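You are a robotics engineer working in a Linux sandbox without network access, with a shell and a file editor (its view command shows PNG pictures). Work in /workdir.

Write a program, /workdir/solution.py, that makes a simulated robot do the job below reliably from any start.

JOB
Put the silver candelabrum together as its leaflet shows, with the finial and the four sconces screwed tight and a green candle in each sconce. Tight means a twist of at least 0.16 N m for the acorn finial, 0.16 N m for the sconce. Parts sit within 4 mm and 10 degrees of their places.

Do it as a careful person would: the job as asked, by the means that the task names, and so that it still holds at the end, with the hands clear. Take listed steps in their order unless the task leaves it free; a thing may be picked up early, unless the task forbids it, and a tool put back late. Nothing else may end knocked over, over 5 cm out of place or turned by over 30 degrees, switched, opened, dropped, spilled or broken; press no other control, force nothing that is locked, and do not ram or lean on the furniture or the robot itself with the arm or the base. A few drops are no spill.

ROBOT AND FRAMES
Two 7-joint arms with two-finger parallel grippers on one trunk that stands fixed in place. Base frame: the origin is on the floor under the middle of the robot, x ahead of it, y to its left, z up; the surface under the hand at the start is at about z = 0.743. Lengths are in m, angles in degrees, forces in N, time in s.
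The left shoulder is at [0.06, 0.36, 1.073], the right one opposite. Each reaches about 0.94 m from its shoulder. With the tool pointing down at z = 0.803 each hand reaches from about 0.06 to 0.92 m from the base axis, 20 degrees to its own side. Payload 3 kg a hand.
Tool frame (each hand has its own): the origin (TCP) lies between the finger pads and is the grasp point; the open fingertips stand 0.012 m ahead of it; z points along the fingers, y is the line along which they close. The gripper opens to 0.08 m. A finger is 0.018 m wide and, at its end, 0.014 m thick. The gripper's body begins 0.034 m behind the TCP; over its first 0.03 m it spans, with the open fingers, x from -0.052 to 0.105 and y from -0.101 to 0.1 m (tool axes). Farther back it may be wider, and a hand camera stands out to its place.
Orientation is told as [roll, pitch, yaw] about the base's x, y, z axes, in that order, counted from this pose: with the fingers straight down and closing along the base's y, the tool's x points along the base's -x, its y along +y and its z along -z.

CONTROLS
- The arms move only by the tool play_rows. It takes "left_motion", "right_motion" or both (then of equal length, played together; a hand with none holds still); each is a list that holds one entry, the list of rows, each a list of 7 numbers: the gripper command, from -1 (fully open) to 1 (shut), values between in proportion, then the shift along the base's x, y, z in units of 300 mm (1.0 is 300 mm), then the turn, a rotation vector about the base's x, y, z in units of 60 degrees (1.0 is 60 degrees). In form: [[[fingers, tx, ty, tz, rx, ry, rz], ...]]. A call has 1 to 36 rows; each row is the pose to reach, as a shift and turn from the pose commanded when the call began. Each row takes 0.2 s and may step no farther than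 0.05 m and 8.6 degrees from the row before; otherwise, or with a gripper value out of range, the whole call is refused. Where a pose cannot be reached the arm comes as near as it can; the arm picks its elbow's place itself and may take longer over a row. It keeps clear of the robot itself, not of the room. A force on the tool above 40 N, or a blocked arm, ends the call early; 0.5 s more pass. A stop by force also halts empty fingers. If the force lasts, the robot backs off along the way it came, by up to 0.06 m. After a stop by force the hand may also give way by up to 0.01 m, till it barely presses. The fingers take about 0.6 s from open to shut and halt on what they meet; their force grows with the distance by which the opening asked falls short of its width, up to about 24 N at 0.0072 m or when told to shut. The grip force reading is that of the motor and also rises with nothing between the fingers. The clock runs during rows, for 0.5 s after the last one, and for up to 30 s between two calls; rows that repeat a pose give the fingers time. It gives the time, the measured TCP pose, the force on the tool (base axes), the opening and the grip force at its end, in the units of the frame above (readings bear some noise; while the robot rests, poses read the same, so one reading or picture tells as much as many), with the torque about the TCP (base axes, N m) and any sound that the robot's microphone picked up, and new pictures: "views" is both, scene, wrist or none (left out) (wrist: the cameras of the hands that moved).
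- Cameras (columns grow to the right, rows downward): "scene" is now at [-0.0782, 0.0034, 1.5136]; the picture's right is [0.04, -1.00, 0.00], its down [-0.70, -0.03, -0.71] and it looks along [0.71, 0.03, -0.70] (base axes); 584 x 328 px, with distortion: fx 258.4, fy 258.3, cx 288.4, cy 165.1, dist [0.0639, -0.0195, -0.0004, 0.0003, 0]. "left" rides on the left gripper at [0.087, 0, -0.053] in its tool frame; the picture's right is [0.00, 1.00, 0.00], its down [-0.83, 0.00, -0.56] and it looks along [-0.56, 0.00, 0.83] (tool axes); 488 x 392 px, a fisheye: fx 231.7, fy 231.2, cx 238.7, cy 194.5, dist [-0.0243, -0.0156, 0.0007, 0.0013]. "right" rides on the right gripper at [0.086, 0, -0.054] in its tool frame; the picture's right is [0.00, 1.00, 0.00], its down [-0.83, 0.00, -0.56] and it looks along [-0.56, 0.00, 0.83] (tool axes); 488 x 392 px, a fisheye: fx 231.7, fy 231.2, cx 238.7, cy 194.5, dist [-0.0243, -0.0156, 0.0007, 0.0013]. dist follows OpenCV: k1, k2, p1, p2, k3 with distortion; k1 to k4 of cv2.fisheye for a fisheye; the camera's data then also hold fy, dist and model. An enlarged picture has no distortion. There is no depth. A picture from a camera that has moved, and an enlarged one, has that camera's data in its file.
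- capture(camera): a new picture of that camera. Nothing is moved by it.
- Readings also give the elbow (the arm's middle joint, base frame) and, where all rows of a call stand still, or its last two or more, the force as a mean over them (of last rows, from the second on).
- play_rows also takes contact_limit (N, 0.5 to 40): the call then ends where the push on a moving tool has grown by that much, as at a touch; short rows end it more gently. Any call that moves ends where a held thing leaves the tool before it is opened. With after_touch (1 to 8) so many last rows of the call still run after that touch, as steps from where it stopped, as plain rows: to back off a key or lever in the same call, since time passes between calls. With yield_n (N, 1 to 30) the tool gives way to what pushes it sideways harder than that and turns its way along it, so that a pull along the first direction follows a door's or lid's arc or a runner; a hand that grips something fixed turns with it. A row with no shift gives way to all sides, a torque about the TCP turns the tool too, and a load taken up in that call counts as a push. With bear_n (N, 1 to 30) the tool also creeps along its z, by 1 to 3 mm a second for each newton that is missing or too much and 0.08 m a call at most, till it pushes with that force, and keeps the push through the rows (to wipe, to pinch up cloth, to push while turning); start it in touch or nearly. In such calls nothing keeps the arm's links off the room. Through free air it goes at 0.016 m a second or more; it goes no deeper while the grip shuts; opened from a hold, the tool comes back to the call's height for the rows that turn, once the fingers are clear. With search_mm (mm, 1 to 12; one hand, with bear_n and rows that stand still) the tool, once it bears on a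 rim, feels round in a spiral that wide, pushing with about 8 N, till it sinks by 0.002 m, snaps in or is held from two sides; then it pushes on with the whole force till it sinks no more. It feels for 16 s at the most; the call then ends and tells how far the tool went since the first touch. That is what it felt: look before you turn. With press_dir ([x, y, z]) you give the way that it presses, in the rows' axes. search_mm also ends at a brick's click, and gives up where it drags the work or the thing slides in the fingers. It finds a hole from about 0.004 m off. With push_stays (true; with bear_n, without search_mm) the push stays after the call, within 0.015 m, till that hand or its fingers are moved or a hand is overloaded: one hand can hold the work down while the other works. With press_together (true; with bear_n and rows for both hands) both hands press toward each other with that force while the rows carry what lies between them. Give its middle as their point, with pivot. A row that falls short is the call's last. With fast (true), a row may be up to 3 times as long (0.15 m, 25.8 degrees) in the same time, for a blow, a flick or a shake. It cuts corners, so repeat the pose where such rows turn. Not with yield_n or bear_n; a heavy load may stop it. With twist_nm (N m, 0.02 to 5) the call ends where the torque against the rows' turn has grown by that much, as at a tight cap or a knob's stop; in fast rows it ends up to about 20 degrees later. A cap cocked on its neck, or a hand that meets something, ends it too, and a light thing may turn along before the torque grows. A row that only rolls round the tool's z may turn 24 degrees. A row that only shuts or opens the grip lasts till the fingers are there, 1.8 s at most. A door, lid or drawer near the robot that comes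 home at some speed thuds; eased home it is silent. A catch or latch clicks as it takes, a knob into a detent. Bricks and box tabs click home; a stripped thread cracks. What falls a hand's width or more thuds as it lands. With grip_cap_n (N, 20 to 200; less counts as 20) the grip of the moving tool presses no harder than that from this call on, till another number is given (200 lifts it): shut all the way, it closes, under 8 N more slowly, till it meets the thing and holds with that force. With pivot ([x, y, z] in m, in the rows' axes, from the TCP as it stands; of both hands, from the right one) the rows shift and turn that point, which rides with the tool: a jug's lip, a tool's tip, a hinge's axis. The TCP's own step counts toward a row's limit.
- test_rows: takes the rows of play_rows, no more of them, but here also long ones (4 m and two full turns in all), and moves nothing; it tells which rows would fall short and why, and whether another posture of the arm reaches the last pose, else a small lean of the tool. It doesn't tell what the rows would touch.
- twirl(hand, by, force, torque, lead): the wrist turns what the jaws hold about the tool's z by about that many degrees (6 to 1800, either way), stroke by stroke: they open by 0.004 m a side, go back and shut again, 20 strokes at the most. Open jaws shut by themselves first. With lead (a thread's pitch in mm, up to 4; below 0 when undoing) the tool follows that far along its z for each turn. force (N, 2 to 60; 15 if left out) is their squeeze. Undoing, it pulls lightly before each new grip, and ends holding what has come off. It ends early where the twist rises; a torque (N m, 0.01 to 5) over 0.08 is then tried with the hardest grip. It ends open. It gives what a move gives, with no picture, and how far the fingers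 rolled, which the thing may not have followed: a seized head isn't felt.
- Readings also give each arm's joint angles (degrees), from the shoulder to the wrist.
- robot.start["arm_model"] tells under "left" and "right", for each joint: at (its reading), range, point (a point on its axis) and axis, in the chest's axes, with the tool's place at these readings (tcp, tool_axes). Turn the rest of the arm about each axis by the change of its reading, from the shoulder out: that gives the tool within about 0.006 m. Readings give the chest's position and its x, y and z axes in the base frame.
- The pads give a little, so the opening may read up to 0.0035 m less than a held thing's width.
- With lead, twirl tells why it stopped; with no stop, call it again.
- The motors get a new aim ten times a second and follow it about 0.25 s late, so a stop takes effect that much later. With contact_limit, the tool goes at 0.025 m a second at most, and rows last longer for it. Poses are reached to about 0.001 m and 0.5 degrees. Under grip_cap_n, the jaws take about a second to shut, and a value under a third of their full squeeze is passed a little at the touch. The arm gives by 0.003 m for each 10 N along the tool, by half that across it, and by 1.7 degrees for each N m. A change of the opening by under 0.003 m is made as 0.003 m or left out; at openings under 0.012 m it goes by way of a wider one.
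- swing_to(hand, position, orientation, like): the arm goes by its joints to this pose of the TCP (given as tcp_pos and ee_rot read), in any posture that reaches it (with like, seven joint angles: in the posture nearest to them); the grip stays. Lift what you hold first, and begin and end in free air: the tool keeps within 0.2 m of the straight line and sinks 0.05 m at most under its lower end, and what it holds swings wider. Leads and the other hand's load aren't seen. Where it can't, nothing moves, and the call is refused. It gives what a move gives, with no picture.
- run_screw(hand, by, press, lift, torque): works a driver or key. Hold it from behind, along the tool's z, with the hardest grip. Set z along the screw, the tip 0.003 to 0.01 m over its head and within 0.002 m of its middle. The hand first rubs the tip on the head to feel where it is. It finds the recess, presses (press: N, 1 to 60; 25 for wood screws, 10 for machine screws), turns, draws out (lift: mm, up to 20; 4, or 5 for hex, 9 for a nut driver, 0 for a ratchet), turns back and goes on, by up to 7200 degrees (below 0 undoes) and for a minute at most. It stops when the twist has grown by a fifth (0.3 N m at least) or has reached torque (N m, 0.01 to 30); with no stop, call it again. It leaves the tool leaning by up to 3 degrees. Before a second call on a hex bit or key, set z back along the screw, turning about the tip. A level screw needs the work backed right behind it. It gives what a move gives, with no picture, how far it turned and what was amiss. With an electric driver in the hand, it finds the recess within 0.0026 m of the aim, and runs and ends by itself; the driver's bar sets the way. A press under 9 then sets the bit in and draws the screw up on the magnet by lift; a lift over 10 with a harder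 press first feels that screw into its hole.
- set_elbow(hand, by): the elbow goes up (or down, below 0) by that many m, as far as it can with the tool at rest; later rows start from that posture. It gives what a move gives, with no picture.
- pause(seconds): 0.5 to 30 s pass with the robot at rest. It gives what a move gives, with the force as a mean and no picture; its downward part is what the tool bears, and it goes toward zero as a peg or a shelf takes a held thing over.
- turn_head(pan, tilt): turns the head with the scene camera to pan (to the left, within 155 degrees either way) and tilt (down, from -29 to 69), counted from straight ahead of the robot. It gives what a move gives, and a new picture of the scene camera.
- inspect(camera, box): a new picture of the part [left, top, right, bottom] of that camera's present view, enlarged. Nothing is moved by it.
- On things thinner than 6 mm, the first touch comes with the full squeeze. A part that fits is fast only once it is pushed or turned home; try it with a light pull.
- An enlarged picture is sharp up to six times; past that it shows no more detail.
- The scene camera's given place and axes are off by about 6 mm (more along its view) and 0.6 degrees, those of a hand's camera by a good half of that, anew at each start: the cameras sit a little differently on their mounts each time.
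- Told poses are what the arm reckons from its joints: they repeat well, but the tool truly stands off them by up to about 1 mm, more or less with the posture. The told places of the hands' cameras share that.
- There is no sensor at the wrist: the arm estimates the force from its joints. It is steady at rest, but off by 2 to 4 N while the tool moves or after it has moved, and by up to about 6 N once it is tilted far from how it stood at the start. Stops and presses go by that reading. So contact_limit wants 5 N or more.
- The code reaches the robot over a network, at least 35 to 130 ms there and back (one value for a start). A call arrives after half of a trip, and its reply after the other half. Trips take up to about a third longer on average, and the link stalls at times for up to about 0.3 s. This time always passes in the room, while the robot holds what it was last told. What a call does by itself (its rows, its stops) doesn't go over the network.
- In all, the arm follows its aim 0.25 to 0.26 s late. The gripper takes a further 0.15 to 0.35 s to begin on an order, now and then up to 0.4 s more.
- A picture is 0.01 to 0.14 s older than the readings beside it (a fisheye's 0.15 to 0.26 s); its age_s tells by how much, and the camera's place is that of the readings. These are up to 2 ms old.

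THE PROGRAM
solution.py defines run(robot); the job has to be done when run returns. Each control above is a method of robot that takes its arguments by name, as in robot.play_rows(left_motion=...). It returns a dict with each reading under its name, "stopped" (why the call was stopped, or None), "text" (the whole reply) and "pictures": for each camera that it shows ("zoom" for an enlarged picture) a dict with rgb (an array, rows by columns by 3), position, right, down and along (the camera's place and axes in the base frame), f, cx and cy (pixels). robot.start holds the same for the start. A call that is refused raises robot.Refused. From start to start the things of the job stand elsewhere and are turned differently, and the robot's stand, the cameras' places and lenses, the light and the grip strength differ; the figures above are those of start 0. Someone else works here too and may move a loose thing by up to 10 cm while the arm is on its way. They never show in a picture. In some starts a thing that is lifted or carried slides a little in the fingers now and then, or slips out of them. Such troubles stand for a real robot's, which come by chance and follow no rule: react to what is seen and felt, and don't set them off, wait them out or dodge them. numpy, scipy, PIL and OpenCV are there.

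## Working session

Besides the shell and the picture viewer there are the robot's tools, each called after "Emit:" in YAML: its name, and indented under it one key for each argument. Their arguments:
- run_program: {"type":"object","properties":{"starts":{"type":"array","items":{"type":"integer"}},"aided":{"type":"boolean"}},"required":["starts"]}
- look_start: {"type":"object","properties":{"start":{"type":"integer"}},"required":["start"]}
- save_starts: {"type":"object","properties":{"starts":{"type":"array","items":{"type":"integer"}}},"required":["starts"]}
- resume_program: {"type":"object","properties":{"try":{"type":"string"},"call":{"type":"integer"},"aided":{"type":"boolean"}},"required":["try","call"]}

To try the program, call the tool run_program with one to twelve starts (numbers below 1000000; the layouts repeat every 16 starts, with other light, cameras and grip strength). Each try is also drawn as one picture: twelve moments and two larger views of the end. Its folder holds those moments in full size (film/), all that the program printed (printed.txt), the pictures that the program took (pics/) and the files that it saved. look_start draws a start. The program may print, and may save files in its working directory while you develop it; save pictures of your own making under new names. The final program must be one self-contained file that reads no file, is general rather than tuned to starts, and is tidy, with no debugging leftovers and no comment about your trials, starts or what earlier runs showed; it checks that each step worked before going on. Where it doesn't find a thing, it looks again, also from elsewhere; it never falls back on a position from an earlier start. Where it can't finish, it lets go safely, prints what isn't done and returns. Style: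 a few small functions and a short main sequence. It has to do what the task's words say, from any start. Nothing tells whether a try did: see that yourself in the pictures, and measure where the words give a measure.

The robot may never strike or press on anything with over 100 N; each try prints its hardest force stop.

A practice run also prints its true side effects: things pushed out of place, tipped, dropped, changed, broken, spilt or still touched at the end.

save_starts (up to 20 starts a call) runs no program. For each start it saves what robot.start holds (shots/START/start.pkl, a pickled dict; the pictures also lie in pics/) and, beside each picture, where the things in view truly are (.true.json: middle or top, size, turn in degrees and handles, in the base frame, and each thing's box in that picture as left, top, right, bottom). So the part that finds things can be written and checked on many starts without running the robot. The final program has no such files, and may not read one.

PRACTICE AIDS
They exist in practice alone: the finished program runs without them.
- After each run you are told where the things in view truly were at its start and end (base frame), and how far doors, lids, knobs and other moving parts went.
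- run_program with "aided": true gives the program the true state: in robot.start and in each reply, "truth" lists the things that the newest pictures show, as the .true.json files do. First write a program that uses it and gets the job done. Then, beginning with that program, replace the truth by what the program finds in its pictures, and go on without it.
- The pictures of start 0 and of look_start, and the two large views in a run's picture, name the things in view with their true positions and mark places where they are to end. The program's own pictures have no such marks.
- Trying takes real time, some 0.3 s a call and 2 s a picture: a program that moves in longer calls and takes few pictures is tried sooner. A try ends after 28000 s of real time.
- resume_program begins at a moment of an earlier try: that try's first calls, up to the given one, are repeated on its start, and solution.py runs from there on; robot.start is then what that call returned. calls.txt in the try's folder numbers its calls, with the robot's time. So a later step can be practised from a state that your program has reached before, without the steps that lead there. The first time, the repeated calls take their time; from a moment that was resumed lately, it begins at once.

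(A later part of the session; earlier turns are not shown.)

```bash
cd /workdir && cat src/a_vision.py src/b_hand.py
```

```text
"""Puts the silver candelabrum together.

The right hand surveys the table, carries the foot to a clear spot and fits every part there, in the leaflet's order.
Parts that it cannot take as they stand are first brought closer by either hand.
Poses are 4 x 4 transforms in metres; the measures of parts and hands are in millimetres, angles in degrees.
"""
from collections import namedtuple
from contextlib import suppress
from dataclasses import dataclass
from itertools import product

import cv2
import numpy as np
from numpy.linalg import inv, norm
from scipy import ndimage
from scipy.optimize import least_squares
from scipy.spatial.transform import Rotation

MM = 0.001
UP = np.array([0.0, 0.0, 1.0])
TIGHT = 0.185

# ---------------------------------------------------------------- the parts

STUDS = 60.1 * np.array([(1, 1), (1, -1), (-1, -1), (-1, 1)])
ARMS = [(*stud * share, 11, 47 * share) for stud in STUDS for share in (0.35, 0.6, 0.8, 1)]

# How many there are, the height and width of the grip, the height above the table at which the part is set on,
# the outline that marks its seat with that outline's height, and upright cylinders (x, y, radius, top) that bound it.
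Kind = namedtuple('Kind', 'count grip width level depth mark mark_level bulk')
KINDS = {
    'foot': Kind(1, 113, 9.5, 0, 0, None, 0, [(0, 0, 60, 20), (0, 0, 35, 30), (0, 0, 6, 141)]),
    'stem': Kind(1, 44, 38, 30, 96, 'rod', 0, [(0, 0, 20, 70)]),
    'branch': Kind(1, 28, 29, 100, 26, 'stem', 30, [(0, 0, 15, 30)] + ARMS),
    'finial': Kind(1, 13.5, 25, 136, 5, 'hub', 100, [(0, 0, 13, 38)]),
    'pan': Kind(4, 13.5, 46.5, 136, 11, 'stud', 136, [(0, 0, 24, 10)]),
    'sconce': Kind(4, 28, 30, 141, 6, 'pan', 136, [(0, 0, 16, 38)]),
    'candle': Kind(4, 76, 20, 154, 22, 'sconce', 138, [(0, 0, 10, 106)]),
}
THREAD_TURNS = {'finial': 6, 'sconce': 3}
# A toppled part: the height of its base's middle, its tilt, and the lean from which it rights itself.
LYING = {'stem': (14.7, 84, 12), 'finial': (12.6, 90, 20), 'sconce': (14.3, 89, 15), 'candle': (10, 90, 4)}
FIXED, RING, FLANK = range(3)


def ring(r, z, sign, arc=180, count=32, side=0, lean=0):
    """Edge points of a level circle, or of its arc toward the viewer; sign is 1 where the inside is the brighter."""
    angles = np.radians(side + arc * (np.arange(count) * 2 + 1 - count) / count)
    return [(0, 0, z, r, angle, lean, RING, sign) for angle in angles]


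def flank(low, high, sign, count=4):
    """Edge points on both sides of the silhouette of a cone between two (radius, height) points."""
    slope = (high[0] - low[0]) / (high[1] - low[1])
    points = np.linspace(low, high, 2 * count + 1)[1::2]
    return [(0, 0, z, r, side, slope, FLANK, sign) for r, z in points for side in (-1, 1)]


def square(half, z, sign):
    return [(-t * np.sin(angle), t * np.cos(angle), z, half, angle, 0, FIXED, sign)
            for angle in np.radians([0, 90, 180, 270]) for t in np.linspace(-0.8, 0.8, 6) * half]


def patch(*profile):
    """Edge points around a bright stretch of a lying part, given by (radius, height) points."""
    points = ring(*profile[0], 1, 70, 6, lean=20) + ring(*profile[-1], 1, 70, 6, lean=-20)
    for low, high in zip(profile, profile[1:]):
        points += flank(low, high, 1, round((high[1] - low[1]) ** 0.5))
    return points


COLLARS = [(*stud, 36, 11, angle, 0, FIXED, 1) for stud in STUDS for angle in np.radians(range(0, 360, 20))]
EDGES = {
    'foot': ring(59.5, 7.8, 1, count=40) + ring(46, 16, 1),
    'rod': ring(46, 16, 1, count=16) + ring(15, 30, 1, count=16) + square(4, 126, -1),
    'stem': ring(14, 70, 1) + ring(6.1, 70, -1),
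    'square': square(4, 96, 0),
    'hub': ring(13, 30, 1) + square(4.4, 30, -1),
    'branch': ring(13, 30, 1) + square(4.4, 30, -1) + COLLARS,
    'stud': ring(11, 0, 1),
    'finial': ring(12.6, 14, 1, 100, 20) + ring(10.5, 16, -1, 80, 20),
    'pan': ring(24, 10, 1, count=48) + ring(3.75, 2, -1, count=16),
    'sconce': ring(16, 38, 1) + ring(11.95, 38, -1),
    'candle': flank((10, 35), (10, 92), 1, 8) + flank((10, 92), (4, 100), 1, 6) + ring(10, 92, 1, 80, 10, 180),
    'lying stem': patch((11, -2), (6, 13), (12, 34), (16, 48), (14, 55)) + patch((9, 65), (7, 70)),
    'lying finial': patch((9, -1), (10, 14)) + patch((5, 17), (8, 23), (2, 34)),
    'lying sconce': patch((6, 0), (5, 6)) + patch((2, 15), (8, 19), (11, 39)),
    'lying candle': patch((10, 0), (10, 90), (4, 100)),
}
EDGES = {name: np.array(rows) * [MM, MM, MM, MM, 1, 1, 1, 1] for name, rows in EDGES.items()}


@dataclass(eq=False)
class Part:
    kind: str
    frame: np.ndarray
    fitted: bool = False

    @property
    def size(self):
        return KINDS[self.kind]


class Mishap(Exception):
    """A step did not go as it should."""


def require(condition, complaint):
    if not condition:
        raise Mishap(complaint)


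# ---------------------------------------------------------------- geometry

def pose(place=(0, 0, 0), turn=(0, 0, 0)):
    """Rigid transforms from shifts (m) and rotation vectors (degrees)."""
    frame = np.tile(np.eye(4), np.broadcast_shapes(np.shape(place), np.shape(turn))[:-1] + (1, 1))
    frame[..., :3, :3] = Rotation.from_rotvec(np.array(turn, float), degrees=True).as_matrix()
    frame[..., :3, 3] = place
    return frame


def carry(frame, points):
    return points @ np.swapaxes(frame[..., :3, :3], -1, -2) + frame[..., None, :3, 3]


def raised(frame, height):
    return pose(height * MM * UP) @ frame


def toppled(kind):
    """The pose of a part that lies with its middle over the origin."""
    height, tilt, _ = LYING[kind]
    return pose(np.array([-KINDS[kind].bulk[0][3] / 2, 0, height]) * MM, [0, tilt, 0])


def lies(frame):
    return bool(np.any(frame[..., 2, 2] < 0.8))


def turn_of(frame):
    return Rotation.from_matrix(frame[..., :3, :3]).as_rotvec(degrees=True)


def yaw_of(frame):
    return np.degrees(np.arctan2(-frame[..., 0, 1], frame[..., 1, 1]))


def bearing(way):
    return np.degrees(np.arctan2(way[..., 1], way[..., 0]))


def wrap(angle, period=360):
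    return (angle + period / 2) % period - period / 2


def apart(one, other):
    """The distance between the origins of frames, in mm."""
    return norm(one[..., :3, 3] - other[..., :3, 3], axis=-1) / MM


# ---------------------------------------------------------------- seeing

class Picture:
    def __init__(self, shot, fix=np.eye(4)):
        self.told = pose(shot['position'])
        self.told[:3, :3] = np.column_stack([shot['right'], shot['down'], shot['along']])
        self.camera = self.told @ fix
        self.f, self.centre = shot['f'], np.array([shot['cx'], shot['cy']])
        self.logs = np.log(shot['rgb'].astype(np.float32) + 8)

    def pixels(self, points):
        seen = carry(inv(self.camera), points)
        return self.centre + self.f * seen[..., :2] / np.maximum(seen[..., 2:], MM)

    def sample(self, image, points):
        """The values of an image of this view at rows of points in the room."""
        return cv2.remap(image, self.pixels(points).astype(np.float32), None, cv2.INTER_LINEAR, borderValue=[np.nan] * 4)

    def blot(self, part):
        """Blots a known part out, so that it is not taken for another."""
        for bottom, top, radius in zip(cylinders(part.kind, part.frame, 0)[0], *cylinders(part.kind, part.frame)):
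            width = 2 * radius * MM * self.f / norm(top - self.camera[:3, 3])
            cv2.line(self.logs, *self.pixels(np.array([bottom, top])).astype(int).tolist(), [np.nan] * 3, int(width) + 1)

    def slopes(self, kind, blur):
        """Gradients of the greenness for wax and of the brightness for silver, levelled off at 1."""
        shade = cv2.GaussianBlur(self.logs @ np.float32([-2, 2, 0] if 'candle' in kind else [0, 0.4, 0.6]), (0, 0), blur)
        slope = np.dstack(np.gradient(shade)[::-1])
        return slope / (norm(slope, axis=2, keepdims=True) + np.float32(0.1 / np.hypot(blur, 1)))

    def match(self, kind, frames, slopes):
        """For each pose of a part, how strongly its edges show in sum, and how many are in view."""
        x, y, z, r, angle, lean, style, sign = EDGES[kind].T
        ex, ey, ez = np.einsum('nij,ni->jn', frames[:, :3, :3], self.camera[:3, 3] - frames[:, :3, 3])[..., None]
        graze = np.where(style == FLANK, (r + lean * (ez - z)) / np.hypot(ex, ey), 0)
        angle = np.where(style == FLANK, angle * np.arccos(np.clip(graze, -1, 1)), angle)
        angle = angle + (style != FIXED) * np.arctan2(ey, ex)
        cos, sin = np.cos(angle), np.sin(angle)
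        x, y = x + r * cos, y + r * sin
        lean = np.where((style == FLANK) | (lean != 0), lean, (cos * (ex - x) + sin * (ey - y)) / (ez - z))
        outward = np.dstack([cos, sin, -lean]) @ np.swapaxes(frames[:, :3, :3], 1, 2) @ self.camera[:3, :2]
        slope = self.sample(slopes, carry(frames, np.dstack([x, y, z + 0 * x])))
        fall = -(slope * outward).sum(2) / norm(outward, axis=2)
        shown = (abs(graze) < 1) & np.isfinite(fall)
        return np.where(sign == 0, abs(fall), sign * fall).sum(1, where=shown), shown.sum(1)


def middle_of(name, frames):
    return carry(frames, EDGES[name][:, :3].mean(0)[None])[..., 0, :]


def rate(views, kind, frames):
    """How well poses of a part agree with (picture, slopes) pairs, from 0 to 1."""
    total, count = np.sum([picture.match(kind, frames, slopes) for picture, slopes in views], axis=0)
    return total / np.maximum(count, 0.6 * len(EDGES[kind]))


def refine(pictures, kind, guess, across, up, turn):
    """The best pose of a part within so many mm across and up and degrees of turn from a guess, and its rating."""
    dice = np.random.default_rng(0)
    spread = np.array([across, across, up, 0, 0, turn], float)
    pivot = pose(middle_of(kind, guess))
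    scale = MM * pictures[0].f / norm(pivot[:3, 3] - pictures[0].camera[:3, 3])
    pixels, finest = spread[:3].max() * scale, max(1, 1.3 * scale * ('lying' in kind or kind == 'foot'))
    moves = np.vstack([0 * spread, dice.uniform(-1, 1, (int(np.clip(pixels ** 2 * (1 + spread[5] / 20), 300, 8000)), 6)) * spread])
    for blur in np.geomspace(max(pixels / 20, 1.2 * finest), finest, 4):
        views = [(picture, picture.slopes(kind, blur)) for picture in pictures]
        for _ in range(3):
            frames = pivot @ pose(moves[:, :3] * MM, moves[:, 3:]) @ inv(pivot) @ guess
            scores = rate(views, kind, frames)
            best = np.argsort(-scores)[:20]
            steps = moves[best] - moves[best[0]]
            steps = np.vstack([steps, dice.normal(size=(300, 20)) @ steps * dice.uniform(0, 0.3, (300, 1))])
            moves = np.clip(moves[best[0]] + steps, -spread, spread)
    return frames[best[0]], scores[best[0]]


def fit(pictures, name, guess, across, up=0, turn=0):
    """Refines a guess; a lying part is also tried end for end."""
    guesses = [guess]
    if lies(guess):
        attitude = toppled(name.split()[-1])
        guesses.append(guess @ inv(attitude) @ pose(turn=180 * UP) @ attitude)
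    return max((refine(pictures, name, guess, across, up, turn) for guess in guesses), key=lambda hit: hit[1])


def solve_mount(pictures, points):
    """The correction of a camera's mount that brings the sightings of one point together, the point and the misfit."""
    told = np.array([picture.told for picture in pictures])
    seen = carry(inv([picture.camera for picture in pictures]), points[:, None])[:, 0]
    rays = seen / norm(seen, axis=1, keepdims=True)

    def misfit(x):
        errors = (carry(inv(told @ pose(x[:3] * MM, x[3:6])), points[:1] + x[6:] * MM)[:, 0] - seen) / MM
        errors -= 0.8 * rays * (errors * rays).sum(1, keepdims=True)
        return np.r_[errors.ravel(), 0.05 * x[:3], 0.4 * x[3:6]]

    best = least_squares(misfit, np.zeros(9))
    return pose(best.x[:3] * MM, best.x[3:6]), points[0] + best.x[6:] * MM, abs(best.fun[:-6]).max()


# ---------------------------------------------------------------- the hands

DOWN = np.diag([-1.0, 1, -1, 1])
PLAY = 16
SQUEEZE = 8.5
REACH = 0.716


def block(xs, ys, zs):
    """Points that fill a box."""
    sides = [np.linspace(low, high, int((high - low) / 14) + 2) for low, high in (xs, ys, zs)]
    return np.stack(np.meshgrid(*sides), -1).reshape(-1, 3)


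FINGER = np.vstack([block((-9, 9), (0, 15), (-6, 12)), block((-10, 10), (4, 27), (-30, -14))])
PALM = np.vstack([block((-26, 26), (-103, 103), (-60, -35)), block((-52, -26), (-15, 15), (-85, -43)),
                  block((72, 105), (-15, 15), (-54, -41))])


def tool_pose(place, yaw, tilt=0):
    """Fingers down and turned by yaw; tilt leans the hand so that its camera rises."""
    return pose(place, np.multiply.outer(yaw, UP)) @ pose(turn=np.multiply.outer(tilt, [0, 1, 0])) @ DOWN


class Hand:
    def __init__(self, robot, side):
        self.robot, self.side = robot, side
        self.sign = 1 if side == 'left' else -1
        self.shoulder = np.add(robot.start['chest position'], [0.06, 0.36 * self.sign, 0])
        self.rest = tool_pose(self.shoulder + [0.36, 0.08 * self.sign, 0.03], 0)
        self.lens = self.read(robot.start)['pictures'][side]
        self.mount = inv(self.tool) @ Picture(self.lens).told
        self.fix, self.calibrated = np.eye(4), False
        self.opening, self.load, self.hold, self.gripped = 80.0, None, None, 0

    def read(self, reply):
        self.tcp = np.array(reply[self.side + '_tcp_pos'])
        turn = Rotation.from_euler('xyz', reply[self.side + '_ee_rot'], degrees=True)
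        self.tool = pose(self.tcp, turn.as_rotvec(degrees=True)) @ DOWN
        self.width = reply[self.side + '_grip_width'] / MM
        self.push, self.torque = reply[self.side + '_ft_force'][2], reply[self.side + '_moment'][2]
        self.joints = reply[self.side + '_joint angles']
        self.stopped = reply.get('stopped') or ''
        return reply

    def wrists(self, tools):
        """Where the wrist joint stands for these tool poses."""
        way = carry(inv(tools), self.shoulder[None]) * [1, 1, 0]
        return carry(tools, 0.088 * way / norm(way, axis=2, keepdims=True) - 0.207 * UP)[:, 0]

    def shape(self, tools, opening):
        """Level discs, as middles and radii (mm), that bound the hand and its load from below in each tool pose."""
        finger = FINGER + [0, max(opening, self.gripped) / 2, 0]
        points = carry(tools, np.vstack([PALM, finger, finger * [1, -1, 1]]) * MM)
        wrists = self.wrists(tools)
        across = np.cross(tools[:, :3, 2], wrists - tools[:, :3, 3])
        forearms = wrists + 0.12 * (self.shoulder + 0.1 * UP - wrists)
        joints = np.stack([wrists, wrists + 0.85 * across, forearms, tools[:, :3, 3] - 0.14 * tools[:, :3, 2]], 1)
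        sizes = np.r_[np.zeros(points.shape[1]), 60, 55, 55, 48]
        points = np.hstack([points, joints - sizes[-4:, None] * MM * UP])
        if self.load:
            bottoms, radii = cylinders(self.load.kind, tools @ self.hold, 0)
            points, sizes = np.hstack([points, bottoms]), np.r_[sizes, radii]
        return points, sizes

    def roll(self, tools):
        """How far these tool poses are turned from the middle of the last joint's range."""
        return wrap(yaw_of(tools) - bearing(tools[..., :3, 3] - self.shoulder) + 45 * self.sign)

    def strain(self, tools):
        """How awkward these tool poses are for the arm; infinite where they are out of reach."""
        way = self.wrists(tools) - self.shoulder
        reach = norm(way, axis=1)
        ahead, lean, up = (pose(turn=-np.outer(bearing(way), UP)) @ tools)[:, :3, 2].T
        forearm = np.arcsin(-way[:, 2] / reach) + np.arccos(np.minimum((reach ** 2 + 0.0476) / (0.7856 * reach), 1))
        bend = np.degrees(np.arctan2(-up, ahead) - forearm) - 12
        roll = abs(self.roll(tools)) + 40 * abs(lean)
        strain = 3 * abs(lean) + np.maximum(roll - 135, 0) / 30 + np.maximum(-bend, 0) / 15 + 60 * np.maximum(reach - 0.7, 0)
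        return np.where((reach > 0.25) & (reach < REACH) & (roll < 152) & (bend > -27) & (abs(lean) < 0.45), strain, np.inf)

    def path(self, start, end, step=40):
        """Poses along a straight line, as far as it is in reach, turning the way round that the wrist allows."""
        ends = np.array([start, end])
        yaws = self.roll(ends) + bearing(ends[:, :3, 3] - self.shoulder) - 45 * self.sign
        ends = np.column_stack([ends[:, :3, 3], yaws, turn_of(pose(turn=-np.outer(yaws, UP)) @ ends @ DOWN)])
        change = ends[1] - ends[0]
        way = np.linspace(*ends, int(max(norm(change[:3]) / (step * MM), norm(change[3:]) / 8)) + 2)
        tools = pose(way[:, :3], np.outer(way[:, 3], UP)) @ pose(turn=way[:, 4:]) @ DOWN
        arms = self.wrists(tools) - self.shoulder
        return pose(arms * [1, 1, 0] * np.minimum(REACH / norm(arms, axis=1, keepdims=True) - 1, 0)) @ tools

    def play(self, tools, **options):
        shifts, turns = (tools[:, :3, 3] - self.tcp) / 0.3, turn_of(tools @ inv(self.tool)) / 60
        rows = [[1 - self.opening / 40, *shift, *turn] for shift, turn in zip(shifts.tolist(), turns.tolist())]
        self.read(self.robot.play_rows(**{self.side + '_motion': [rows]}, **options))
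        if self.load and (abs(self.width - self.gripped) > 2.5 or 'left the tool' in self.stopped):
            raise Mishap(f'the {self.load.kind} has slipped')
        return self.stopped

    def move(self, target, step=40, **options):
        """Goes to a pose by steps of so many mm, and tells whether it got there."""
        most = 34 if options else 20
        for _ in range(6):
            way = self.path(self.tool, target, step)[1:]
            last = len(way) <= most
            stopped = self.play(np.vstack([way, way[-1:], way[-1:]]) if last else way[:most], **options)
            if stopped or last and not 2.5 < apart(self.tool, way[-1]) < 6:
                break
        return apart(self.tool, target) < 3 and norm(turn_of(inv(target) @ self.tool)) < 2

    def above(self, target):
        """How many mm higher than a pose the tool is."""
        return (self.tcp[2] - target[2, 3]) / MM

    def lower(self, target, step=5):
        """Lines up over a pose and sinks to it slowly, stopping at a touch."""
        self.move(raised(target, self.above(target)))
        return self.move(target, step, contact_limit=9)

    def bear(self, force, **options):
        self.play(np.array([self.tool] * 8), bear_n=force, press_dir=[0, 0, -1], **options)

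    def settle(self, target):
        """Sinks to a pose, or until the load bears on something."""
        bias = self.push
        if not self.lower(target, 2):
            self.bear(max(bias + 4, 2))

    def twist(self, angle, **options):
        """Turns the tool clockwise about the vertical, and tells how far it got."""
        before = self.roll(self.tool)
        angles = np.linspace(0, angle, int(abs(angle) / 18) + 2)[1:]
        self.play(pose(self.tcp, -np.outer(angles, UP)) @ pose(-self.tcp) @ self.tool, fast=True, **options)
        return before - self.roll(self.tool)

    def unwind(self):
        """Raises the elbow when it has drifted to one side; high above the table, also untwists the upper arm."""
        if abs(self.joints[2]) > 30 and abs(self.joints[1]) > 12:
            self.read(self.robot.set_elbow(hand=self.side, by=0.2))
        if abs(self.joints[2]) > 100 and self.tcp[2] > self.shoulder[2]:
            swing, lift, twist, *others = self.joints
            orientation = Rotation.from_matrix((self.tool @ DOWN)[:3, :3]).as_euler('xyz', degrees=True)
            with suppress(self.robot.Refused):
                self.read(self.robot.swing_to(hand=self.side, position=self.tcp.tolist(), orientation=orientation.tolist(),
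                                              like=[wrap(swing + 180), -lift, wrap(twist + 180), *others]))

    def close(self, part, squeeze=SQUEEZE):
        """Grips a part, asking for so many mm less than its width; fingers that lose it then do not snap shut."""
        self.opening, self.gripped = max(part.size.width - squeeze, 0), part.size.width
        self.play(self.tool[None])
        require(abs(self.width - self.gripped) < 2.5, f'the fingers missed the {part.kind}')

    def open(self):
        self.opening, self.gripped, self.load = self.gripped + PLAY, 0, None
        self.play(self.tool[None])

    def look(self, point, radius):
        """An enlarged picture of what lies within so many mm of a point."""
        seen = carry(inv(self.tool @ self.mount @ self.fix), point[None])[0]
        angle = np.arctan2(norm(seen[:2]), seen[2])
        angle *= np.polyval([*self.lens['dist'][::-1], 1], angle ** 2)
        middle = [self.lens['cx'], self.lens['cy']] + self.lens['f'] * angle * seen[:2] / norm(seen[:2])
        half = np.clip(self.lens['f'] * np.arctan2(radius * MM, norm(seen)), 36, 132)
        middle = np.clip(middle, half, np.array(self.lens['rgb'].shape[1::-1]) - half)
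        reply = self.robot.inspect(camera=self.side, box=np.r_[middle - half, middle + half].tolist())
        return Picture(reply['pictures']['zoom'], self.fix)

    def view(self, name, frame, margin):
        """A picture of a whole outline."""
        points = EDGES[name]
        radius = (norm(points[:, :3] - points[:, :3].mean(0), axis=1) + points[:, 3]).max() / MM
        return self.look(middle_of(name, frame), radius + margin)

    def aimed(self, tools, point, slant=0):
        """Tool poses shifted sideways, so that the camera looks down on a point at a slant."""
        way = point - (tools @ self.mount @ self.fix)[..., :3, 3]
        back = np.cross(tools[..., :3, 1], UP) * np.tan(np.radians(slant)) * way[..., 2:]
        return pose((way + back) * [1, 1, 0]) @ tools

    def stretch(self, frame):
        """How far a place is from the middle of the arm's reach."""
        return abs(norm((frame[:3, 3] - self.shoulder)[:2]) - 0.55)
```

```bash
cd /workdir && cat src/c_table.py
```

```text
# ---------------------------------------------------------------- the table and what stands on it

CELL = 3
RACK = 5
ANY_TILT = [0, 10, 20, 28, 35, 40, 45, 50]
RIGHTING_TILT = -26
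FITTING_TILTS = {'candle': [0, 8, 16], 'foot': [0, 10, 20, 28]}


def cylinders(kind, frames, end=1):
    """The upright cylinders that bound a part: the middles of their tops (end 0: their bottoms), and their radii."""
    x, y, radii, top = np.array(KINDS[kind].bulk, float).T
    if lies(frames) and kind in LYING:
        return carry(frames, np.outer([0.1, 0.5, 0.9], top * MM * UP)) + (2 * end - 1) * radii * MM * UP, np.repeat(radii, 3)
    return carry(frames, np.column_stack([x, y, end * top]) * MM), radii


def room_around(part, points):
    """How far (mm) points of the table lie from a part's footprint."""
    tops, radii = cylinders(part.kind, part.frame)
    return (norm(points[..., None, :2] - tops[:, :2], axis=-1) / MM - radii).min(-1)


def offsets(part, points, sizes):
    """How far (mm) level discs of these sizes lie beside, and above, each cylinder of a part."""
    tops, radii = cylinders(part.kind, part.frame)
    way = (points[:, :, None] - tops) / MM
    return np.hypot(way[..., 0], way[..., 1]) - radii - sizes[:, None], way[..., 2]


class Table:
    def __init__(self, heading):
        self.axes = pose(turn=heading * UP)
        x, y = np.mgrid[400:1100:CELL, -920:560:CELL] * MM
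        self.grid = carry(self.axes, np.dstack([x, y, 0 * x]))
        self.level = 0.74
        self.bare, self.heights = np.ones(x.shape, bool), np.zeros(x.shape)
        self.parts, self.phantoms = [], []
        self.dice, self.whim = np.random.default_rng(0), 0

    def at(self, chart, points):
        cells = ((points - self.grid[0, 0]) @ self.axes[:3, :2]) / (CELL * MM)
        return ndimage.map_coordinates(chart, np.moveaxis(cells, -1, 0), order=0)

    def inland(self, points):
        """How far (mm) points lie inside the bare wood."""
        return self.at(CELL * ndimage.distance_transform_edt(np.pad(self.bare, 1))[1:-1, 1:-1], points)

    def loose(self, kind):
        return [part for part in self.parts if part.kind == kind and not part.fitted]

    def add(self, part):
        """Notes a part, in place of the least certain one of its kind if there would be too many."""
        spare = [other for other in self.parts if other.kind == part.kind][part.size.count - 1:]
        self.parts = [other for other in self.parts if other not in spare] + [part]
        return part

    def chart(self, pictures):
        """Maps by colour where the wood is bare, and how high the leaflets and other foreign things stand."""
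        colours = np.array([picture.sample(cv2.GaussianBlur(picture.logs, (0, 0), 1.5), self.grid + self.level * UP)
                            for picture in pictures]) @ np.array([[1, -1, 0], [-1, 2, -1], [0, 1, 0]]).T
        red, yellow, bright = np.moveaxis(colours - np.nanmedian(colours, axis=(0, 1, 2)), 3, 0)
        wood = ((abs(red) < 0.12) & (abs(yellow) < 0.08) & (bright < 0.55)).any(0)
        pale = ((bright > 0.45) & (red < -0.06) & (yellow < 0.1)).any(0)
        patches, _ = ndimage.label(ndimage.binary_opening(pale & ~wood))
        long = [i + 1 for i, box in enumerate(ndimage.find_objects(patches)) if (box[1].stop - box[1].start) * CELL > 150]
        paper = np.maximum.accumulate(np.isin(patches, long))
        silver = ndimage.binary_fill_holes(wood) & ndimage.binary_dilation(pale, iterations=3)
        wax = ndimage.binary_dilation(np.fmin.reduce(yellow) > 0.8, iterations=2)
        self.bare = ndimage.binary_opening(ndimage.median_filter(wood | silver | wax, 5) & ~paper, iterations=3)
        self.heights = np.where(paper, 2.75 * CELL * paper.cumsum(0), 22 * ~self.bare)

    def search(self, pictures, kind, count, lying=False, near=None):
        """The likeliest poses of so many parts of a kind beside the known parts, with their ratings."""
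        name, step, racked = 'lying ' * lying + kind, 1 + lying, kind == 'candle' and not lying
        places = self.grid[::step, ::step][ndimage.binary_dilation(self.bare, iterations=15)[::step, ::step]] + self.level * UP
        for part in self.parts:
            places = places[room_around(part, places) > 7]
        frames = pose(places if near is None else places[norm(places - near[:3, 3], axis=1) < 0.14])
        if lying:
            frames = (frames[:, None] @ pose(turn=np.outer(range(0, 360, 24), UP)) @ toppled(kind)).reshape(-1, 4, 4)
        doubts = 0.25 * np.maximum(1 - self.inland(middle_of(name, frames)) / 10, 0) * (not racked)
        for part in self.phantoms:
            doubts += 0.1 * (part.kind == kind and lies(part.frame) == lying) * (apart(frames, part.frame) < 25)
        for part, picture in product(self.parts, pictures):
            picture.blot(part)
        views = [(picture, picture.slopes(name, 1.2 * step)) for picture in pictures]
        scores = np.concatenate([rate(views, name.replace('branch', 'hub'), some) for some in np.array_split(frames, 100)])
        found = []
        for _ in range(count + 4):
            best = (scores - doubts).argmax()
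            scores[apart(frames, frames[best]) < 22] = -1
            frame = frames[best]
            if racked:
                frame = fit(pictures, name, frame, 6, 8)[0]
                frame[2, 3] = self.level + RACK * MM * (frame[2, 3] > self.level + MM)
            frame, score = fit(pictures, name, frame, 4 * step, turn=45 if kind == 'branch' else 20 * lying)
            if all(apart(frame, other) > 15 for other, _ in found):
                found.append((frame, score - doubts[best]))
        return sorted(found, key=lambda hit: -hit[1])[:count]

    def find_parts(self, pictures):
        """Adds the missing parts: first those that plainly stand there, then the best guesses, standing or lying."""
        def missing(kind):
            return KINDS[kind].count - sum(part.kind == kind for part in self.parts)

        order = ('foot', 'pan', 'sconce', 'branch', 'stem', 'candle', 'finial')
        for kind in filter(missing, order):
            sure = {'foot': 0.4, 'candle': 0.65}.get(kind, 0.55)
            self.parts += [Part(kind, frame) for frame, score in self.search(pictures, kind, missing(kind)) if score > sure]
        for kind in order:
            for _ in range(missing(kind)):
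                hits = [self.search(pictures, kind, 1, lying)[0] for lying in {False, kind in LYING}]
                frame, score = max(hits, key=lambda hit: hit[1])
                if score < 0.4:
                    break
                self.parts.append(Part(kind, frame))

    def gaps(self, hand, tools, opening, parts):
        """The clearance (mm) of a hand and its load in each pose from the foreign things, and from each of some parts."""
        points, sizes = hand.shape(tools, opening)
        heights = self.at(ndimage.grey_dilation(self.heights, 3), points)
        gaps = [np.where(heights > 0, (points[..., 2] - self.level) / MM - heights + 5, np.inf).min(1)]
        return np.array(gaps + [np.maximum(*offsets(part, points, sizes)).min((1, 2)) for part in parts])

    def lifts(self, hand, tools):
        """How much higher (mm) a loaded hand must go than a row of poses; the candelabrum gets a wide berth."""
        points, sizes = hand.shape(tools, hand.opening)
        heights = self.at(ndimage.grey_dilation(self.heights, 15), points)
        lifts = (heights + 30 * (heights > 0) - (points[..., 2] - self.level) / MM).max(1)
        for part in self.parts:
            if part is not hand.load:
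                beside, above = offsets(part, points, sizes)
                lifts = np.maximum(lifts, np.where(beside < 25 + 90 * part.fitted, -above, -np.inf).max((1, 2)))
        return lifts + 30

    def route(self, hand, target):
        """Poses that carry a load to above a target: low, and over open wood as far as can be, lest it fall."""
        line = hand.path(hand.tool, target, 18)
        line[1:-1, 2, 3] = self.level + 55 * MM
        count, side = np.arange(len(line)), np.cross(UP, (target - hand.tool)[:3, 3])
        waves = np.sin(np.outer(count / count[-1], [np.pi, 2 * np.pi]))
        routes = []
        for bends in product([0, -0.1, 0.1, -0.2, 0.2], [0, -0.08, 0.08]):
            way = pose(np.outer(waves @ bends, side)) @ line
            lifts = (np.maximum(self.lifts(hand, way), 0) - 24 * abs(count[:, None] - count)).max(1)
            risks = (lifts + 30) * np.interp(self.room(hand.load, way @ hand.hold), [0, 60], [4, 1])
            if norm(hand.wrists(way) - hand.shoulder, axis=1).max() < REACH or not any(bends):
                routes.append((risks.sum() * (1 + norm(bends)), raised(way, lifts[:, None])))
        return min(routes, key=lambda route: route[0])[1]

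    def choose(self, hand, tools, part):
        """The best of some poses for a hand at a part: its cost, the pose, and the loose parts in its way."""
        costs = np.maximum(hand.strain(tools), hand.strain(raised(tools, HOVER))) + 2 * np.arccos(np.clip(-tools[:, 2, 2], -1, 1))
        tools, costs = tools[np.isfinite(costs)], costs[np.isfinite(costs)]
        if not len(tools):
            return np.inf, None, []
        others = [other for other in self.parts if other is not part and apart(other.frame, tools[0]) < 400]
        gaps = self.gaps(hand, tools, part.size.width + PLAY, others)
        tolls = np.array([np.inf] + [np.inf if other.fitted else 100 for other in others])
        costs += 20 / np.clip(gaps.min(0), 4, 25) + np.where(gaps < 4, tolls[:, None], 0).sum(0)
        costs += abs(wrap(yaw_of(tools) - bearing(tools[:, :3, 3] - hand.shoulder))) / 300
        best = (costs + self.whim * self.dice.random(len(costs))).argmin()
        return costs[best], tools[best], [other for other, gap in zip(others, gaps[1:, best]) if gap < 4]

    def grip(self, hand, part, final, frame=None):
        """The best way to take a part where it is or might be; a final grip serves to fit it, or to right it if it lies."""
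        frame = part.frame if frame is None else frame
        yaws, tilts = turns(part.kind), FITTING_TILTS.get(part.kind, [0]) if final else ANY_TILT
        if lies(frame):
            yaws, tilts = ([180], [RIGHTING_TILT]) if final else ([0, 180], [-24, -12] + ANY_TILT)
        yaws, tilts = np.reshape(np.meshgrid(yaw_of(frame) + yaws, tilts), (2, -1))
        tools = tool_pose(carry(frame, part.size.grip * MM * UP[None]), yaws, tilts)
        lowest = 1.5 + 12 * np.cos(np.radians(tilts)) + 9 * abs(np.sin(np.radians(tilts)))
        tools[:, 2, 3] = np.maximum(tools[:, 2, 3], self.level + lowest * MM)
        tools[tilts > 40, :2, 3] -= 5 * MM * tools[tilts > 40, :2, 2]
        return self.choose(hand, tools, part)

    def spots(self, part, attitude):
        """Poses for a part on bare wood, with the room (mm) that each leaves around it."""
        places, yaws = self.dice.choice(self.grid[self.bare], 40000), self.dice.uniform(0, 360, 40000)
        frames = pose(places + self.level * UP, np.outer(yaws, UP)) @ attitude
        return frames, self.room(part, frames)

    def room(self, part, frames):
        tops, radii = cylinders(part.kind, frames)
        low, high = (2.5, 0.7) if part.kind == 'foot' else (1.3, 1)
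        rooms = [high * (room_around(other, tops) - radii - 70 * other.fitted) for other in self.parts if other is not part]
        return np.min([low * (self.inland(tops) - radii), *rooms], axis=(0, 2))


def turns(kind):
    """The turns about its axis at which a part can be gripped or set on."""
    return np.arange(0, 360, 90 if kind == 'branch' else 7.5)
```

```bash
cd /workdir && cat src/d_job.py
```

```text
# ---------------------------------------------------------------- the job

HOVER = 85
STROKE = 135
STATIONS = [(-0.5, -10), (-0.22, 0), (0.0, 8), (0.17, 24)]
SIGHTINGS = [(-125, 0, 0, 270), (-110, 0, 40, 170), (-60, 0, 0, 170), (-45, 35, 35, 170),
             (40, 0, 0, 270), (60, 0, 40, 170), (115, 0, 0, 170), (130, 25, 25, 170)]


class Job:
    def __init__(self, robot):
        self.robot = robot
        self.hands = self.left, self.right = Hand(robot, 'left'), Hand(robot, 'right')
        self.table = Table(robot.start['head pan, tilt'][0])
        self.foot = None
        self.surveys = self.tries = self.turned = 0

    def clearance(self, hand, tools):
        return self.table.gaps(hand, tools, hand.opening, [part for part in self.table.parts if part is not hand.load]).min()

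    def travel(self, hand, target):
        """Takes a hand up, across at a safe height, and down to a pose; tells whether it got there."""
        offset = target @ inv(hand.tool)
        if norm((target - hand.tool)[:2, 3]) < 8 * MM and norm(turn_of(offset)) < 8 and hand.above(target) >= 0:
            return hand.lower(target)
        if hand.load:
            self.haul(hand, target)
        else:
            self.cross(hand, target)
        return hand.above(target) < 2 or hand.lower(target)

    def haul(self, hand, target):
        way = self.table.route(hand, target)
        hand.move(way[0], 25)
        for stretch in np.array_split(way, len(way) // 20 + 1):
            require(not (hand.stopped or hand.play(stretch)), f'the {hand.side} hand was stopped on its way')
        hand.move(way[-1])

    def cross(self, hand, target):
        for level in self.table.level + np.arange(170, 420, 15) * MM:
            ends = [raised(end, max(level - end[2, 3], 0) / MM) for end in (hand.tool, target)]
            if self.clearance(hand, hand.path(*ends, 20)) > 18:
                break
        for end in ends:
            if not np.allclose(end, hand.tool, atol=MM):
                hand.move(end)
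                require(not hand.stopped, f'the {hand.side} hand was stopped on its way')
            hand.unwind()

    def give_way(self, hand):
        """Takes the other hand out of this one's way."""
        other = self.left if hand is self.right else self.right
        if apart(other.tool, other.rest) > 10:
            self.travel(other, other.rest)

    def sight(self, hand, views, name, guess, across, up=0, turn=0, enough=0.4):
        """The pose of an outline near a guess, from the first of some tool poses that shows it; None if none does."""
        for view in views:
            while self.clearance(hand, view[None]) < 10:
                view = raised(view, 10)
            self.travel(hand, view)
            frame, score = fit([hand.view(name, guess, across + 8)], name, guess, across, up if hand.calibrated else 10, turn)
            if score > enough + 0.05 * lies(guess):
                return frame
        return None

    def calibrate(self, hand, pan):
        """Finds how a hand's camera sits on its mount by looking at a pan from all round; gives the table's level."""
        middle = middle_of('pan', pan)
        depth = middle[2] - pan[2, 3]
        pictures, points = [], []
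        for yaw, tilt, slant, above in SIGHTINGS:
            tool = tool_pose([0, 0, self.table.level + above * MM], bearing(middle - hand.shoulder) - 45 * hand.sign + yaw, tilt)
            self.travel(hand, hand.aimed(tool, middle, slant - tilt))
            pictures.append(hand.view('pan', pan, 25))
            pan, score = fit(pictures[-1:], 'pan', pan, 22, 22)
            require(score > 0.4, 'the pan is not seen where it is expected')
            points.append(middle_of('pan', pan))
        fix, middle, misfit = solve_mount(pictures, np.array(points))
        require(misfit < 1.2, f'the views of the {hand.side} camera disagree')
        hand.fix, hand.calibrated = fix, True
        return middle[2] - depth

    def overview(self):
        """Pictures of the whole table, each time from somewhat different places."""
        self.give_way(self.right)
        shift = [0, -1, 1][self.surveys % 3]
        self.surveys += 1
        pictures = []
        for side, yaw in STATIONS:
            tool = self.table.axes @ tool_pose([0.6 - 0.3 * max(side, 0) - 0.02 * shift, side - 0.04 * abs(shift), 1.1], yaw + 12 * shift)
            self.travel(self.right, tool)
            if self.right.opening < 80:
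                self.right.opening = 80
                self.right.play(self.right.tool[None])
            pictures.append(self.right.look(carry(tool, np.array([[-0.03, 0, 0.36]]))[0], 230))
        return pictures

    def survey(self):
        """Finds all the parts that are not yet fitted, and follows the foot if it has been moved."""
        table, pictures = self.table, self.overview()
        fitted, table.parts = [part for part in table.parts if part.fitted], []
        if not self.right.calibrated:
            pans = [frame for picture in pictures[1:3] for frame, score in table.search([picture], 'pan', 3) if score > 0.4]
            require(pans, 'no pan is seen')
            table.level = self.calibrate(self.right, min(pans, key=self.right.stretch))
            for picture in pictures:
                picture.camera = picture.told @ self.right.fix
        table.chart(pictures)
        if fitted:
            (frame, score), = table.search(pictures, 'foot', 1, near=self.foot.frame)
            table.parts = fitted
            yaws = np.arange(-45, 45)
            frames = pose((frame if score > 0.3 else self.foot.frame)[:3, 3], turn_of(self.foot.frame) + np.outer(yaws, UP))
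            scores = [rate([(picture, picture.slopes(part.kind, 2)) for picture in pictures], part.kind, frames @ inv(self.foot.frame) @ part.frame)
                      for part in fitted]
            self.follow(frames[np.argmax(np.sum(scores, 0) - abs(yaws) / 1000)])
        table.find_parts(pictures)

    def follow(self, frame):
        """Notes that the foot, and all that is on it, now stands at a frame."""
        change = frame @ inv(self.foot.frame)
        for part in self.table.parts:
            if part.fitted:
                part.frame = change @ part.frame

    def approach(self, part, hands, final, clearing):
        """Brings the best of some hands over a part, moving others out of its way; gives the hand and its grip."""
        for _ in range(8):
            (cost, tool, blockers), hand = min(((self.table.grip(hand, part, final), hand) for hand in hands),
                                               key=lambda way: way[0][0] + 0.4 * (way[1] is self.left))
            require(cost < (np.inf if clearing else 100), f'there is no way to grip the {part.kind}')
            if blockers:
                self.set_aside(self.pick(blockers[0], self.hands, False, False), shun=hand.wrists(tool[None])[0])
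                continue
            self.give_way(hand)
            hand.opening = part.size.width + PLAY
            name, hover, before = 'lying ' * lies(part.frame) + part.kind, raised(tool, HOVER), part.frame
            if lies(before):
                hover = raised(tool_pose(hover[:3, 3], yaw_of(hover)), 40)
            views = [hover, hand.aimed(hover, middle_of(name, before))][::-1 if lies(before) else 1]
            seen = self.sight(hand, views, name, before, 12, turn=45 if lies(before) else 15 * (name == 'branch'))
            if seen is None:
                self.table.phantoms.append(part)
                raise Mishap(f'the {part.kind} is not seen where it is expected')
            part.frame = seen if hand.calibrated else pose(middle_of(name, before) - middle_of(name, seen)) @ seen
            if apart(before, part.frame) < 5 and norm(turn_of(inv(before) @ seen)) < 12:
                return hand, part.frame @ inv(before) @ tool
        raise Mishap(f'the {part.kind} does not stay in its place')

    def pick(self, part, hands, final, clearing=True):
        hand, tool = self.approach(part, hands, final, clearing)
        require(self.travel(hand, raised(tool, 6)) and hand.lower(tool, 2), f'the hand met something over the {part.kind}')
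        hand.close(part)
        hand.load, hand.hold = part, inv(hand.tool) @ part.frame
        hand.hold[1, 3] = 0
        hand.move(raised(hand.tool, 35), 10)
        return hand

    def find_spot(self, hand, attitude, shun, for_work):
        """Where to set the load down: in the open, away from a point, and if possible handy for the right hand."""
        part = hand.load
        frames, room = self.table.spots(part, attitude)
        places, tools = frames[:, :3, 3], frames @ inv(hand.hold)
        reach = norm((places - self.right.shoulder)[:, :2], axis=1)
        merit = np.where(room > 8, np.minimum(room, 150 if for_work else 60), -np.inf) - 0.05 * apart(frames, hand.tool)
        merit -= 1500 * np.maximum(abs(reach - 0.55) - (0.02 if for_work else 0.2), 0)
        merit -= 30 * hand.strain(tools) + 0.3 * abs(hand.roll(tools) - hand.roll(hand.tool))
        if shun is not None:
            merit -= 200 * (norm((places - shun)[:, :2], axis=1) < 0.22)
        elif lies(attitude):
            merit -= 30 * np.minimum(self.right.strain(tool_pose(places, yaw_of(frames) + 180, RIGHTING_TILT)), 9)
        possible = []
        for i in np.argsort(-merit)[:300]:
            if merit[i] > -np.inf and self.table.choose(hand, tools[i:i + 1], part)[0] < 8:
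                if self.table.grip(self.right, part, True, frames[i])[0] < 6:
                    return frames[i]
                possible.append(frames[i])
        require(possible, f'there is no room to set the {part.kind} down')
        return possible[0]

    def set_down(self, hand, frame):
        part = hand.load
        self.travel(hand, raised(frame, 24) @ inv(hand.hold))
        hand.settle(frame @ inv(hand.hold))
        hand.open()
        part.frame = frame
        hand.move(raised(hand.tool, HOVER), 20)

    def set_aside(self, hand, shun=None, for_work=False):
        """Puts the load down in a free place, standing or lying as it is held."""
        attitude = toppled(hand.load.kind) if lies(hand.tool @ hand.hold) else pose()
        self.set_down(hand, self.find_spot(hand, attitude, shun, for_work))

    def stand_up(self, hand):
        """Sets a lying load on the rim of its base, so steeply that it tips upright when it is let go."""
        rim, _, lean = LYING[hand.load.kind]
        hand.hold = hand.hold @ pose([rim * MM, 0, 0], [0, -lean, 0]) @ pose([-rim * MM, 0, 0])
        self.set_down(hand, self.find_spot(hand, pose(), None, False))

    def fetch(self, kind):
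        """Takes the handiest loose part of a kind in the right hand, after bringing it near and upright if need be."""
        require(self.table.loose(kind), f'no {kind} is found')
        part = min(self.table.loose(kind), key=lambda part: 20 * lies(part.frame) + min(self.table.grip(hand, part, False)[0] for hand in self.hands))
        for _ in range(5):
            if self.table.grip(self.right, part, True)[0] > 8:
                self.set_aside(self.pick(part, self.hands, False))
            elif lies(part.frame):
                self.stand_up(self.pick(part, [self.right], True))
            else:
                return self.pick(part, [self.right], True)
        raise Mishap(f'the {kind} cannot be brought within reach')

    def place_foot(self):
        """Carries the foot to where the right hand has room to work on it."""
        hand = self.fetch('foot')
        foot = hand.load
        self.set_aside(hand, for_work=True)
        seen = self.sight(hand, [hand.tool, raised(hand.aimed(hand.tool, foot.frame[:3, 3]), 60)], 'foot', foot.frame, 12)
        require(seen is not None, 'the foot does not stand where it was put')
        self.foot, foot.frame, foot.fitted = foot, seen, True

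    def find_seat(self, hand, stud):
        """Measures from straight above where the load belongs."""
        kind = hand.load.size
        mark = self.foot.frame @ pose(np.array([*stud, kind.mark_level]) * MM)
        seats = pose((kind.level - kind.mark_level) * MM * UP, np.outer(turns(hand.load.kind), UP))
        top = max(cylinders(part.kind, part.frame)[0][:, 2].max() for part in self.table.parts if part.fitted)
        tools = mark @ seats @ inv(hand.hold)
        views = hand.aimed(raised(tools, (top - self.table.level) / MM - kind.level + 30), mark[:3, 3])
        costs = hand.strain(tools) + hand.strain(views) + abs(hand.roll(tools) + 45) / 200
        costs += self.table.whim * self.table.dice.random(len(costs))
        require(costs.min() < np.inf, 'the foot is out of reach')
        alike = abs(hand.roll(views) - hand.roll(views[costs.argmin()])) < 40
        views = views[[costs.argmin(), (costs + 10 * alike).argmin()]]
        seen = self.sight(hand, views, kind.mark, mark, 15, turn=45 * (kind.mark == 'rod'))
        if seen is not None and hand.load.kind == 'branch':
            seen = self.sight(hand, [hand.tool], 'square', seen, 2, turn=45)
        require(seen is not None, f'the {kind.mark} is not seen where it is expected')
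        if not any(stud):
            self.follow(seen @ inv(mark) @ self.foot.frame)
        return min(seen @ seats, key=lambda seat: norm(turn_of(inv(seat) @ hand.tool @ hand.hold)))

    def insert(self, hand, seat):
        """Lowers the load on to its seat; it is on when it gets well past the height at which it could catch."""
        part, tool = hand.load, seat @ inv(hand.hold)
        goal, slack = raised(tool, 42 * (part.kind == 'stem')), np.clip(part.size.depth - 2.5, 3, 20)
        hand.lower(raised(tool, part.size.depth + 20))
        hand.settle(goal)
        if hand.above(goal) > slack:
            hand.bear(6, search_mm=4)
            drift = pose((hand.tcp - goal[:3, 3]) * [1, 1, 0])
            seat, tool = drift @ seat, drift @ tool
            self.follow(drift @ self.foot.frame)
        require(hand.above(goal) < slack, f'the {part.kind} does not go on')
        if part.kind == 'stem':
            # The hand leans over for the rest of the way, so that the rod passes its palm.
            hand.settle(tool @ pose(turn=[0, 35, 0]))
        part.frame = seat
        return part

    def seated(self, kind, seat):
        """Looks with the empty hand whether a part of this kind is in a seat; gives its pose or None."""
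        hand = self.right
        yaws = bearing(seat[:3, 3] - hand.shoulder) + np.array([0, 70])
        views = raised(tool_pose(seat[:3, 3], yaws), KINDS[kind].grip + HOVER)
        if kind == 'stem':
            views = hand.aimed(views, seat[:3, 3])
        return self.sight(hand, views, kind, seat, 4, 2, 8 * (kind == 'branch'), 0.24 if kind == 'finial' else 0.37)

    def mount(self, kind, stud):
        """Sets a part on its seat, unless the last try has left one there, and screws it tight if it has a thread."""
        hand = self.right
        seat = self.foot.frame @ pose(np.array([*stud, KINDS[kind].level - self.turned / 360]) * MM)
        seen = self.seated(kind, seat) if self.tries else None
        if seen is None:
            self.fetch(kind)
            part, self.turned = self.insert(hand, self.find_seat(hand, stud)), 0
        else:
            part = self.table.add(Part(kind, pose((seen - seat)[:3, 3] * [1, 1, 0]) @ seat))
        if kind in THREAD_TURNS:
            self.tighten(hand, part)
        elif hand.load:
            hand.open()
        hand.move(raised(hand.tool, HOVER), 20)
        part.frame[2, 3] = self.table.level + (part.size.level - self.turned / 360) * MM
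        require(self.seated(kind, part.frame) is not None, f'the {kind} is not in its seat')
        part.fitted, self.turned = True, 0

    def tighten(self, hand, part):
        """Runs a part down its thread in long strokes, then turns on in small steps until it resists firmly.

        The twist is measured by how much the reading falls when the fingers open, which is free of the arm's bias."""
        if not hand.load:
            hand.opening = part.size.width + PLAY
            tool = raised(tool_pose(part.frame[:3, 3], yaw_of(hand.tool)), part.size.grip + 1)
            require(self.travel(hand, tool), f'the hand met something over the {part.kind}')
        hand.load, thread, twists = None, 360 * THREAD_TURNS[part.kind] - 20, [0] * 4
        while np.mean(twists[-2:]) < 1.5 * TIGHT and np.mean(twists[-4:]) < TIGHT:
            require(len(twists) < 80, f'the {part.kind} does not tighten')
            hand.close(part, part.size.width)
            turned = hand.twist(np.clip(thread - self.turned, 6, hand.roll(hand.tool) + STROKE))
            self.turned, strained = min(self.turned + turned, thread), hand.torque
            hand.open()
            twists.append((strained - hand.torque) * (self.turned == thread))
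            if hand.roll(hand.tool) < 10 - STROKE:
                hand.twist(hand.roll(hand.tool) - STROKE)

    def empty_hands(self):
        """Sets down what the hands still hold, straight below if there is room, and opens them."""
        for hand in self.hands:
            hand.read(self.robot.pause(seconds=0.5))
            if hand.load and hand.width > hand.opening + 2:
                hand.gripped, held = hand.width, hand.tool @ hand.hold
                below = pose([[*held[:2, 3], self.table.level]], yaw_of(held) * UP)
                free = self.table.choose(hand, below @ inv(hand.hold), hand.load)[0] < 100
                if free and not lies(held) and self.table.room(hand.load, below) > 2:
                    self.set_down(hand, below[0])
                else:
                    self.set_aside(hand)
            elif hand.gripped:
                hand.open()

    def attempt(self, step, *details):
        """Tries a step until it works, looking the table over before each new try."""
        for self.tries in range(12):
            self.table.whim = 0.2 * self.tries
            try:
                if self.tries or not self.right.calibrated:
                    self.empty_hands()
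                    self.survey()
                step(*details)
                return True
            except (Mishap, self.robot.Refused) as mishap:
                print('Setback:', mishap)
        return False

    def withdraw(self):
        self.empty_hands()
        for hand in self.hands:
            self.give_way(hand)


def run(robot):
    job = Job(robot)
    steps = [(kind, (0, 0)) for kind in ('stem', 'branch', 'finial')]
    steps += [(kind, stud) for kind in ('pan', 'sconce', 'candle') for stud in STUDS]
    if job.attempt(job.place_foot):
        while steps and job.attempt(job.mount, *steps[0]):
            steps.pop(0)
    job.attempt(job.withdraw)
    print('Not fitted: ' + ', '.join(kind for kind, _ in steps) if steps else 'The candelabrum is complete.')
```

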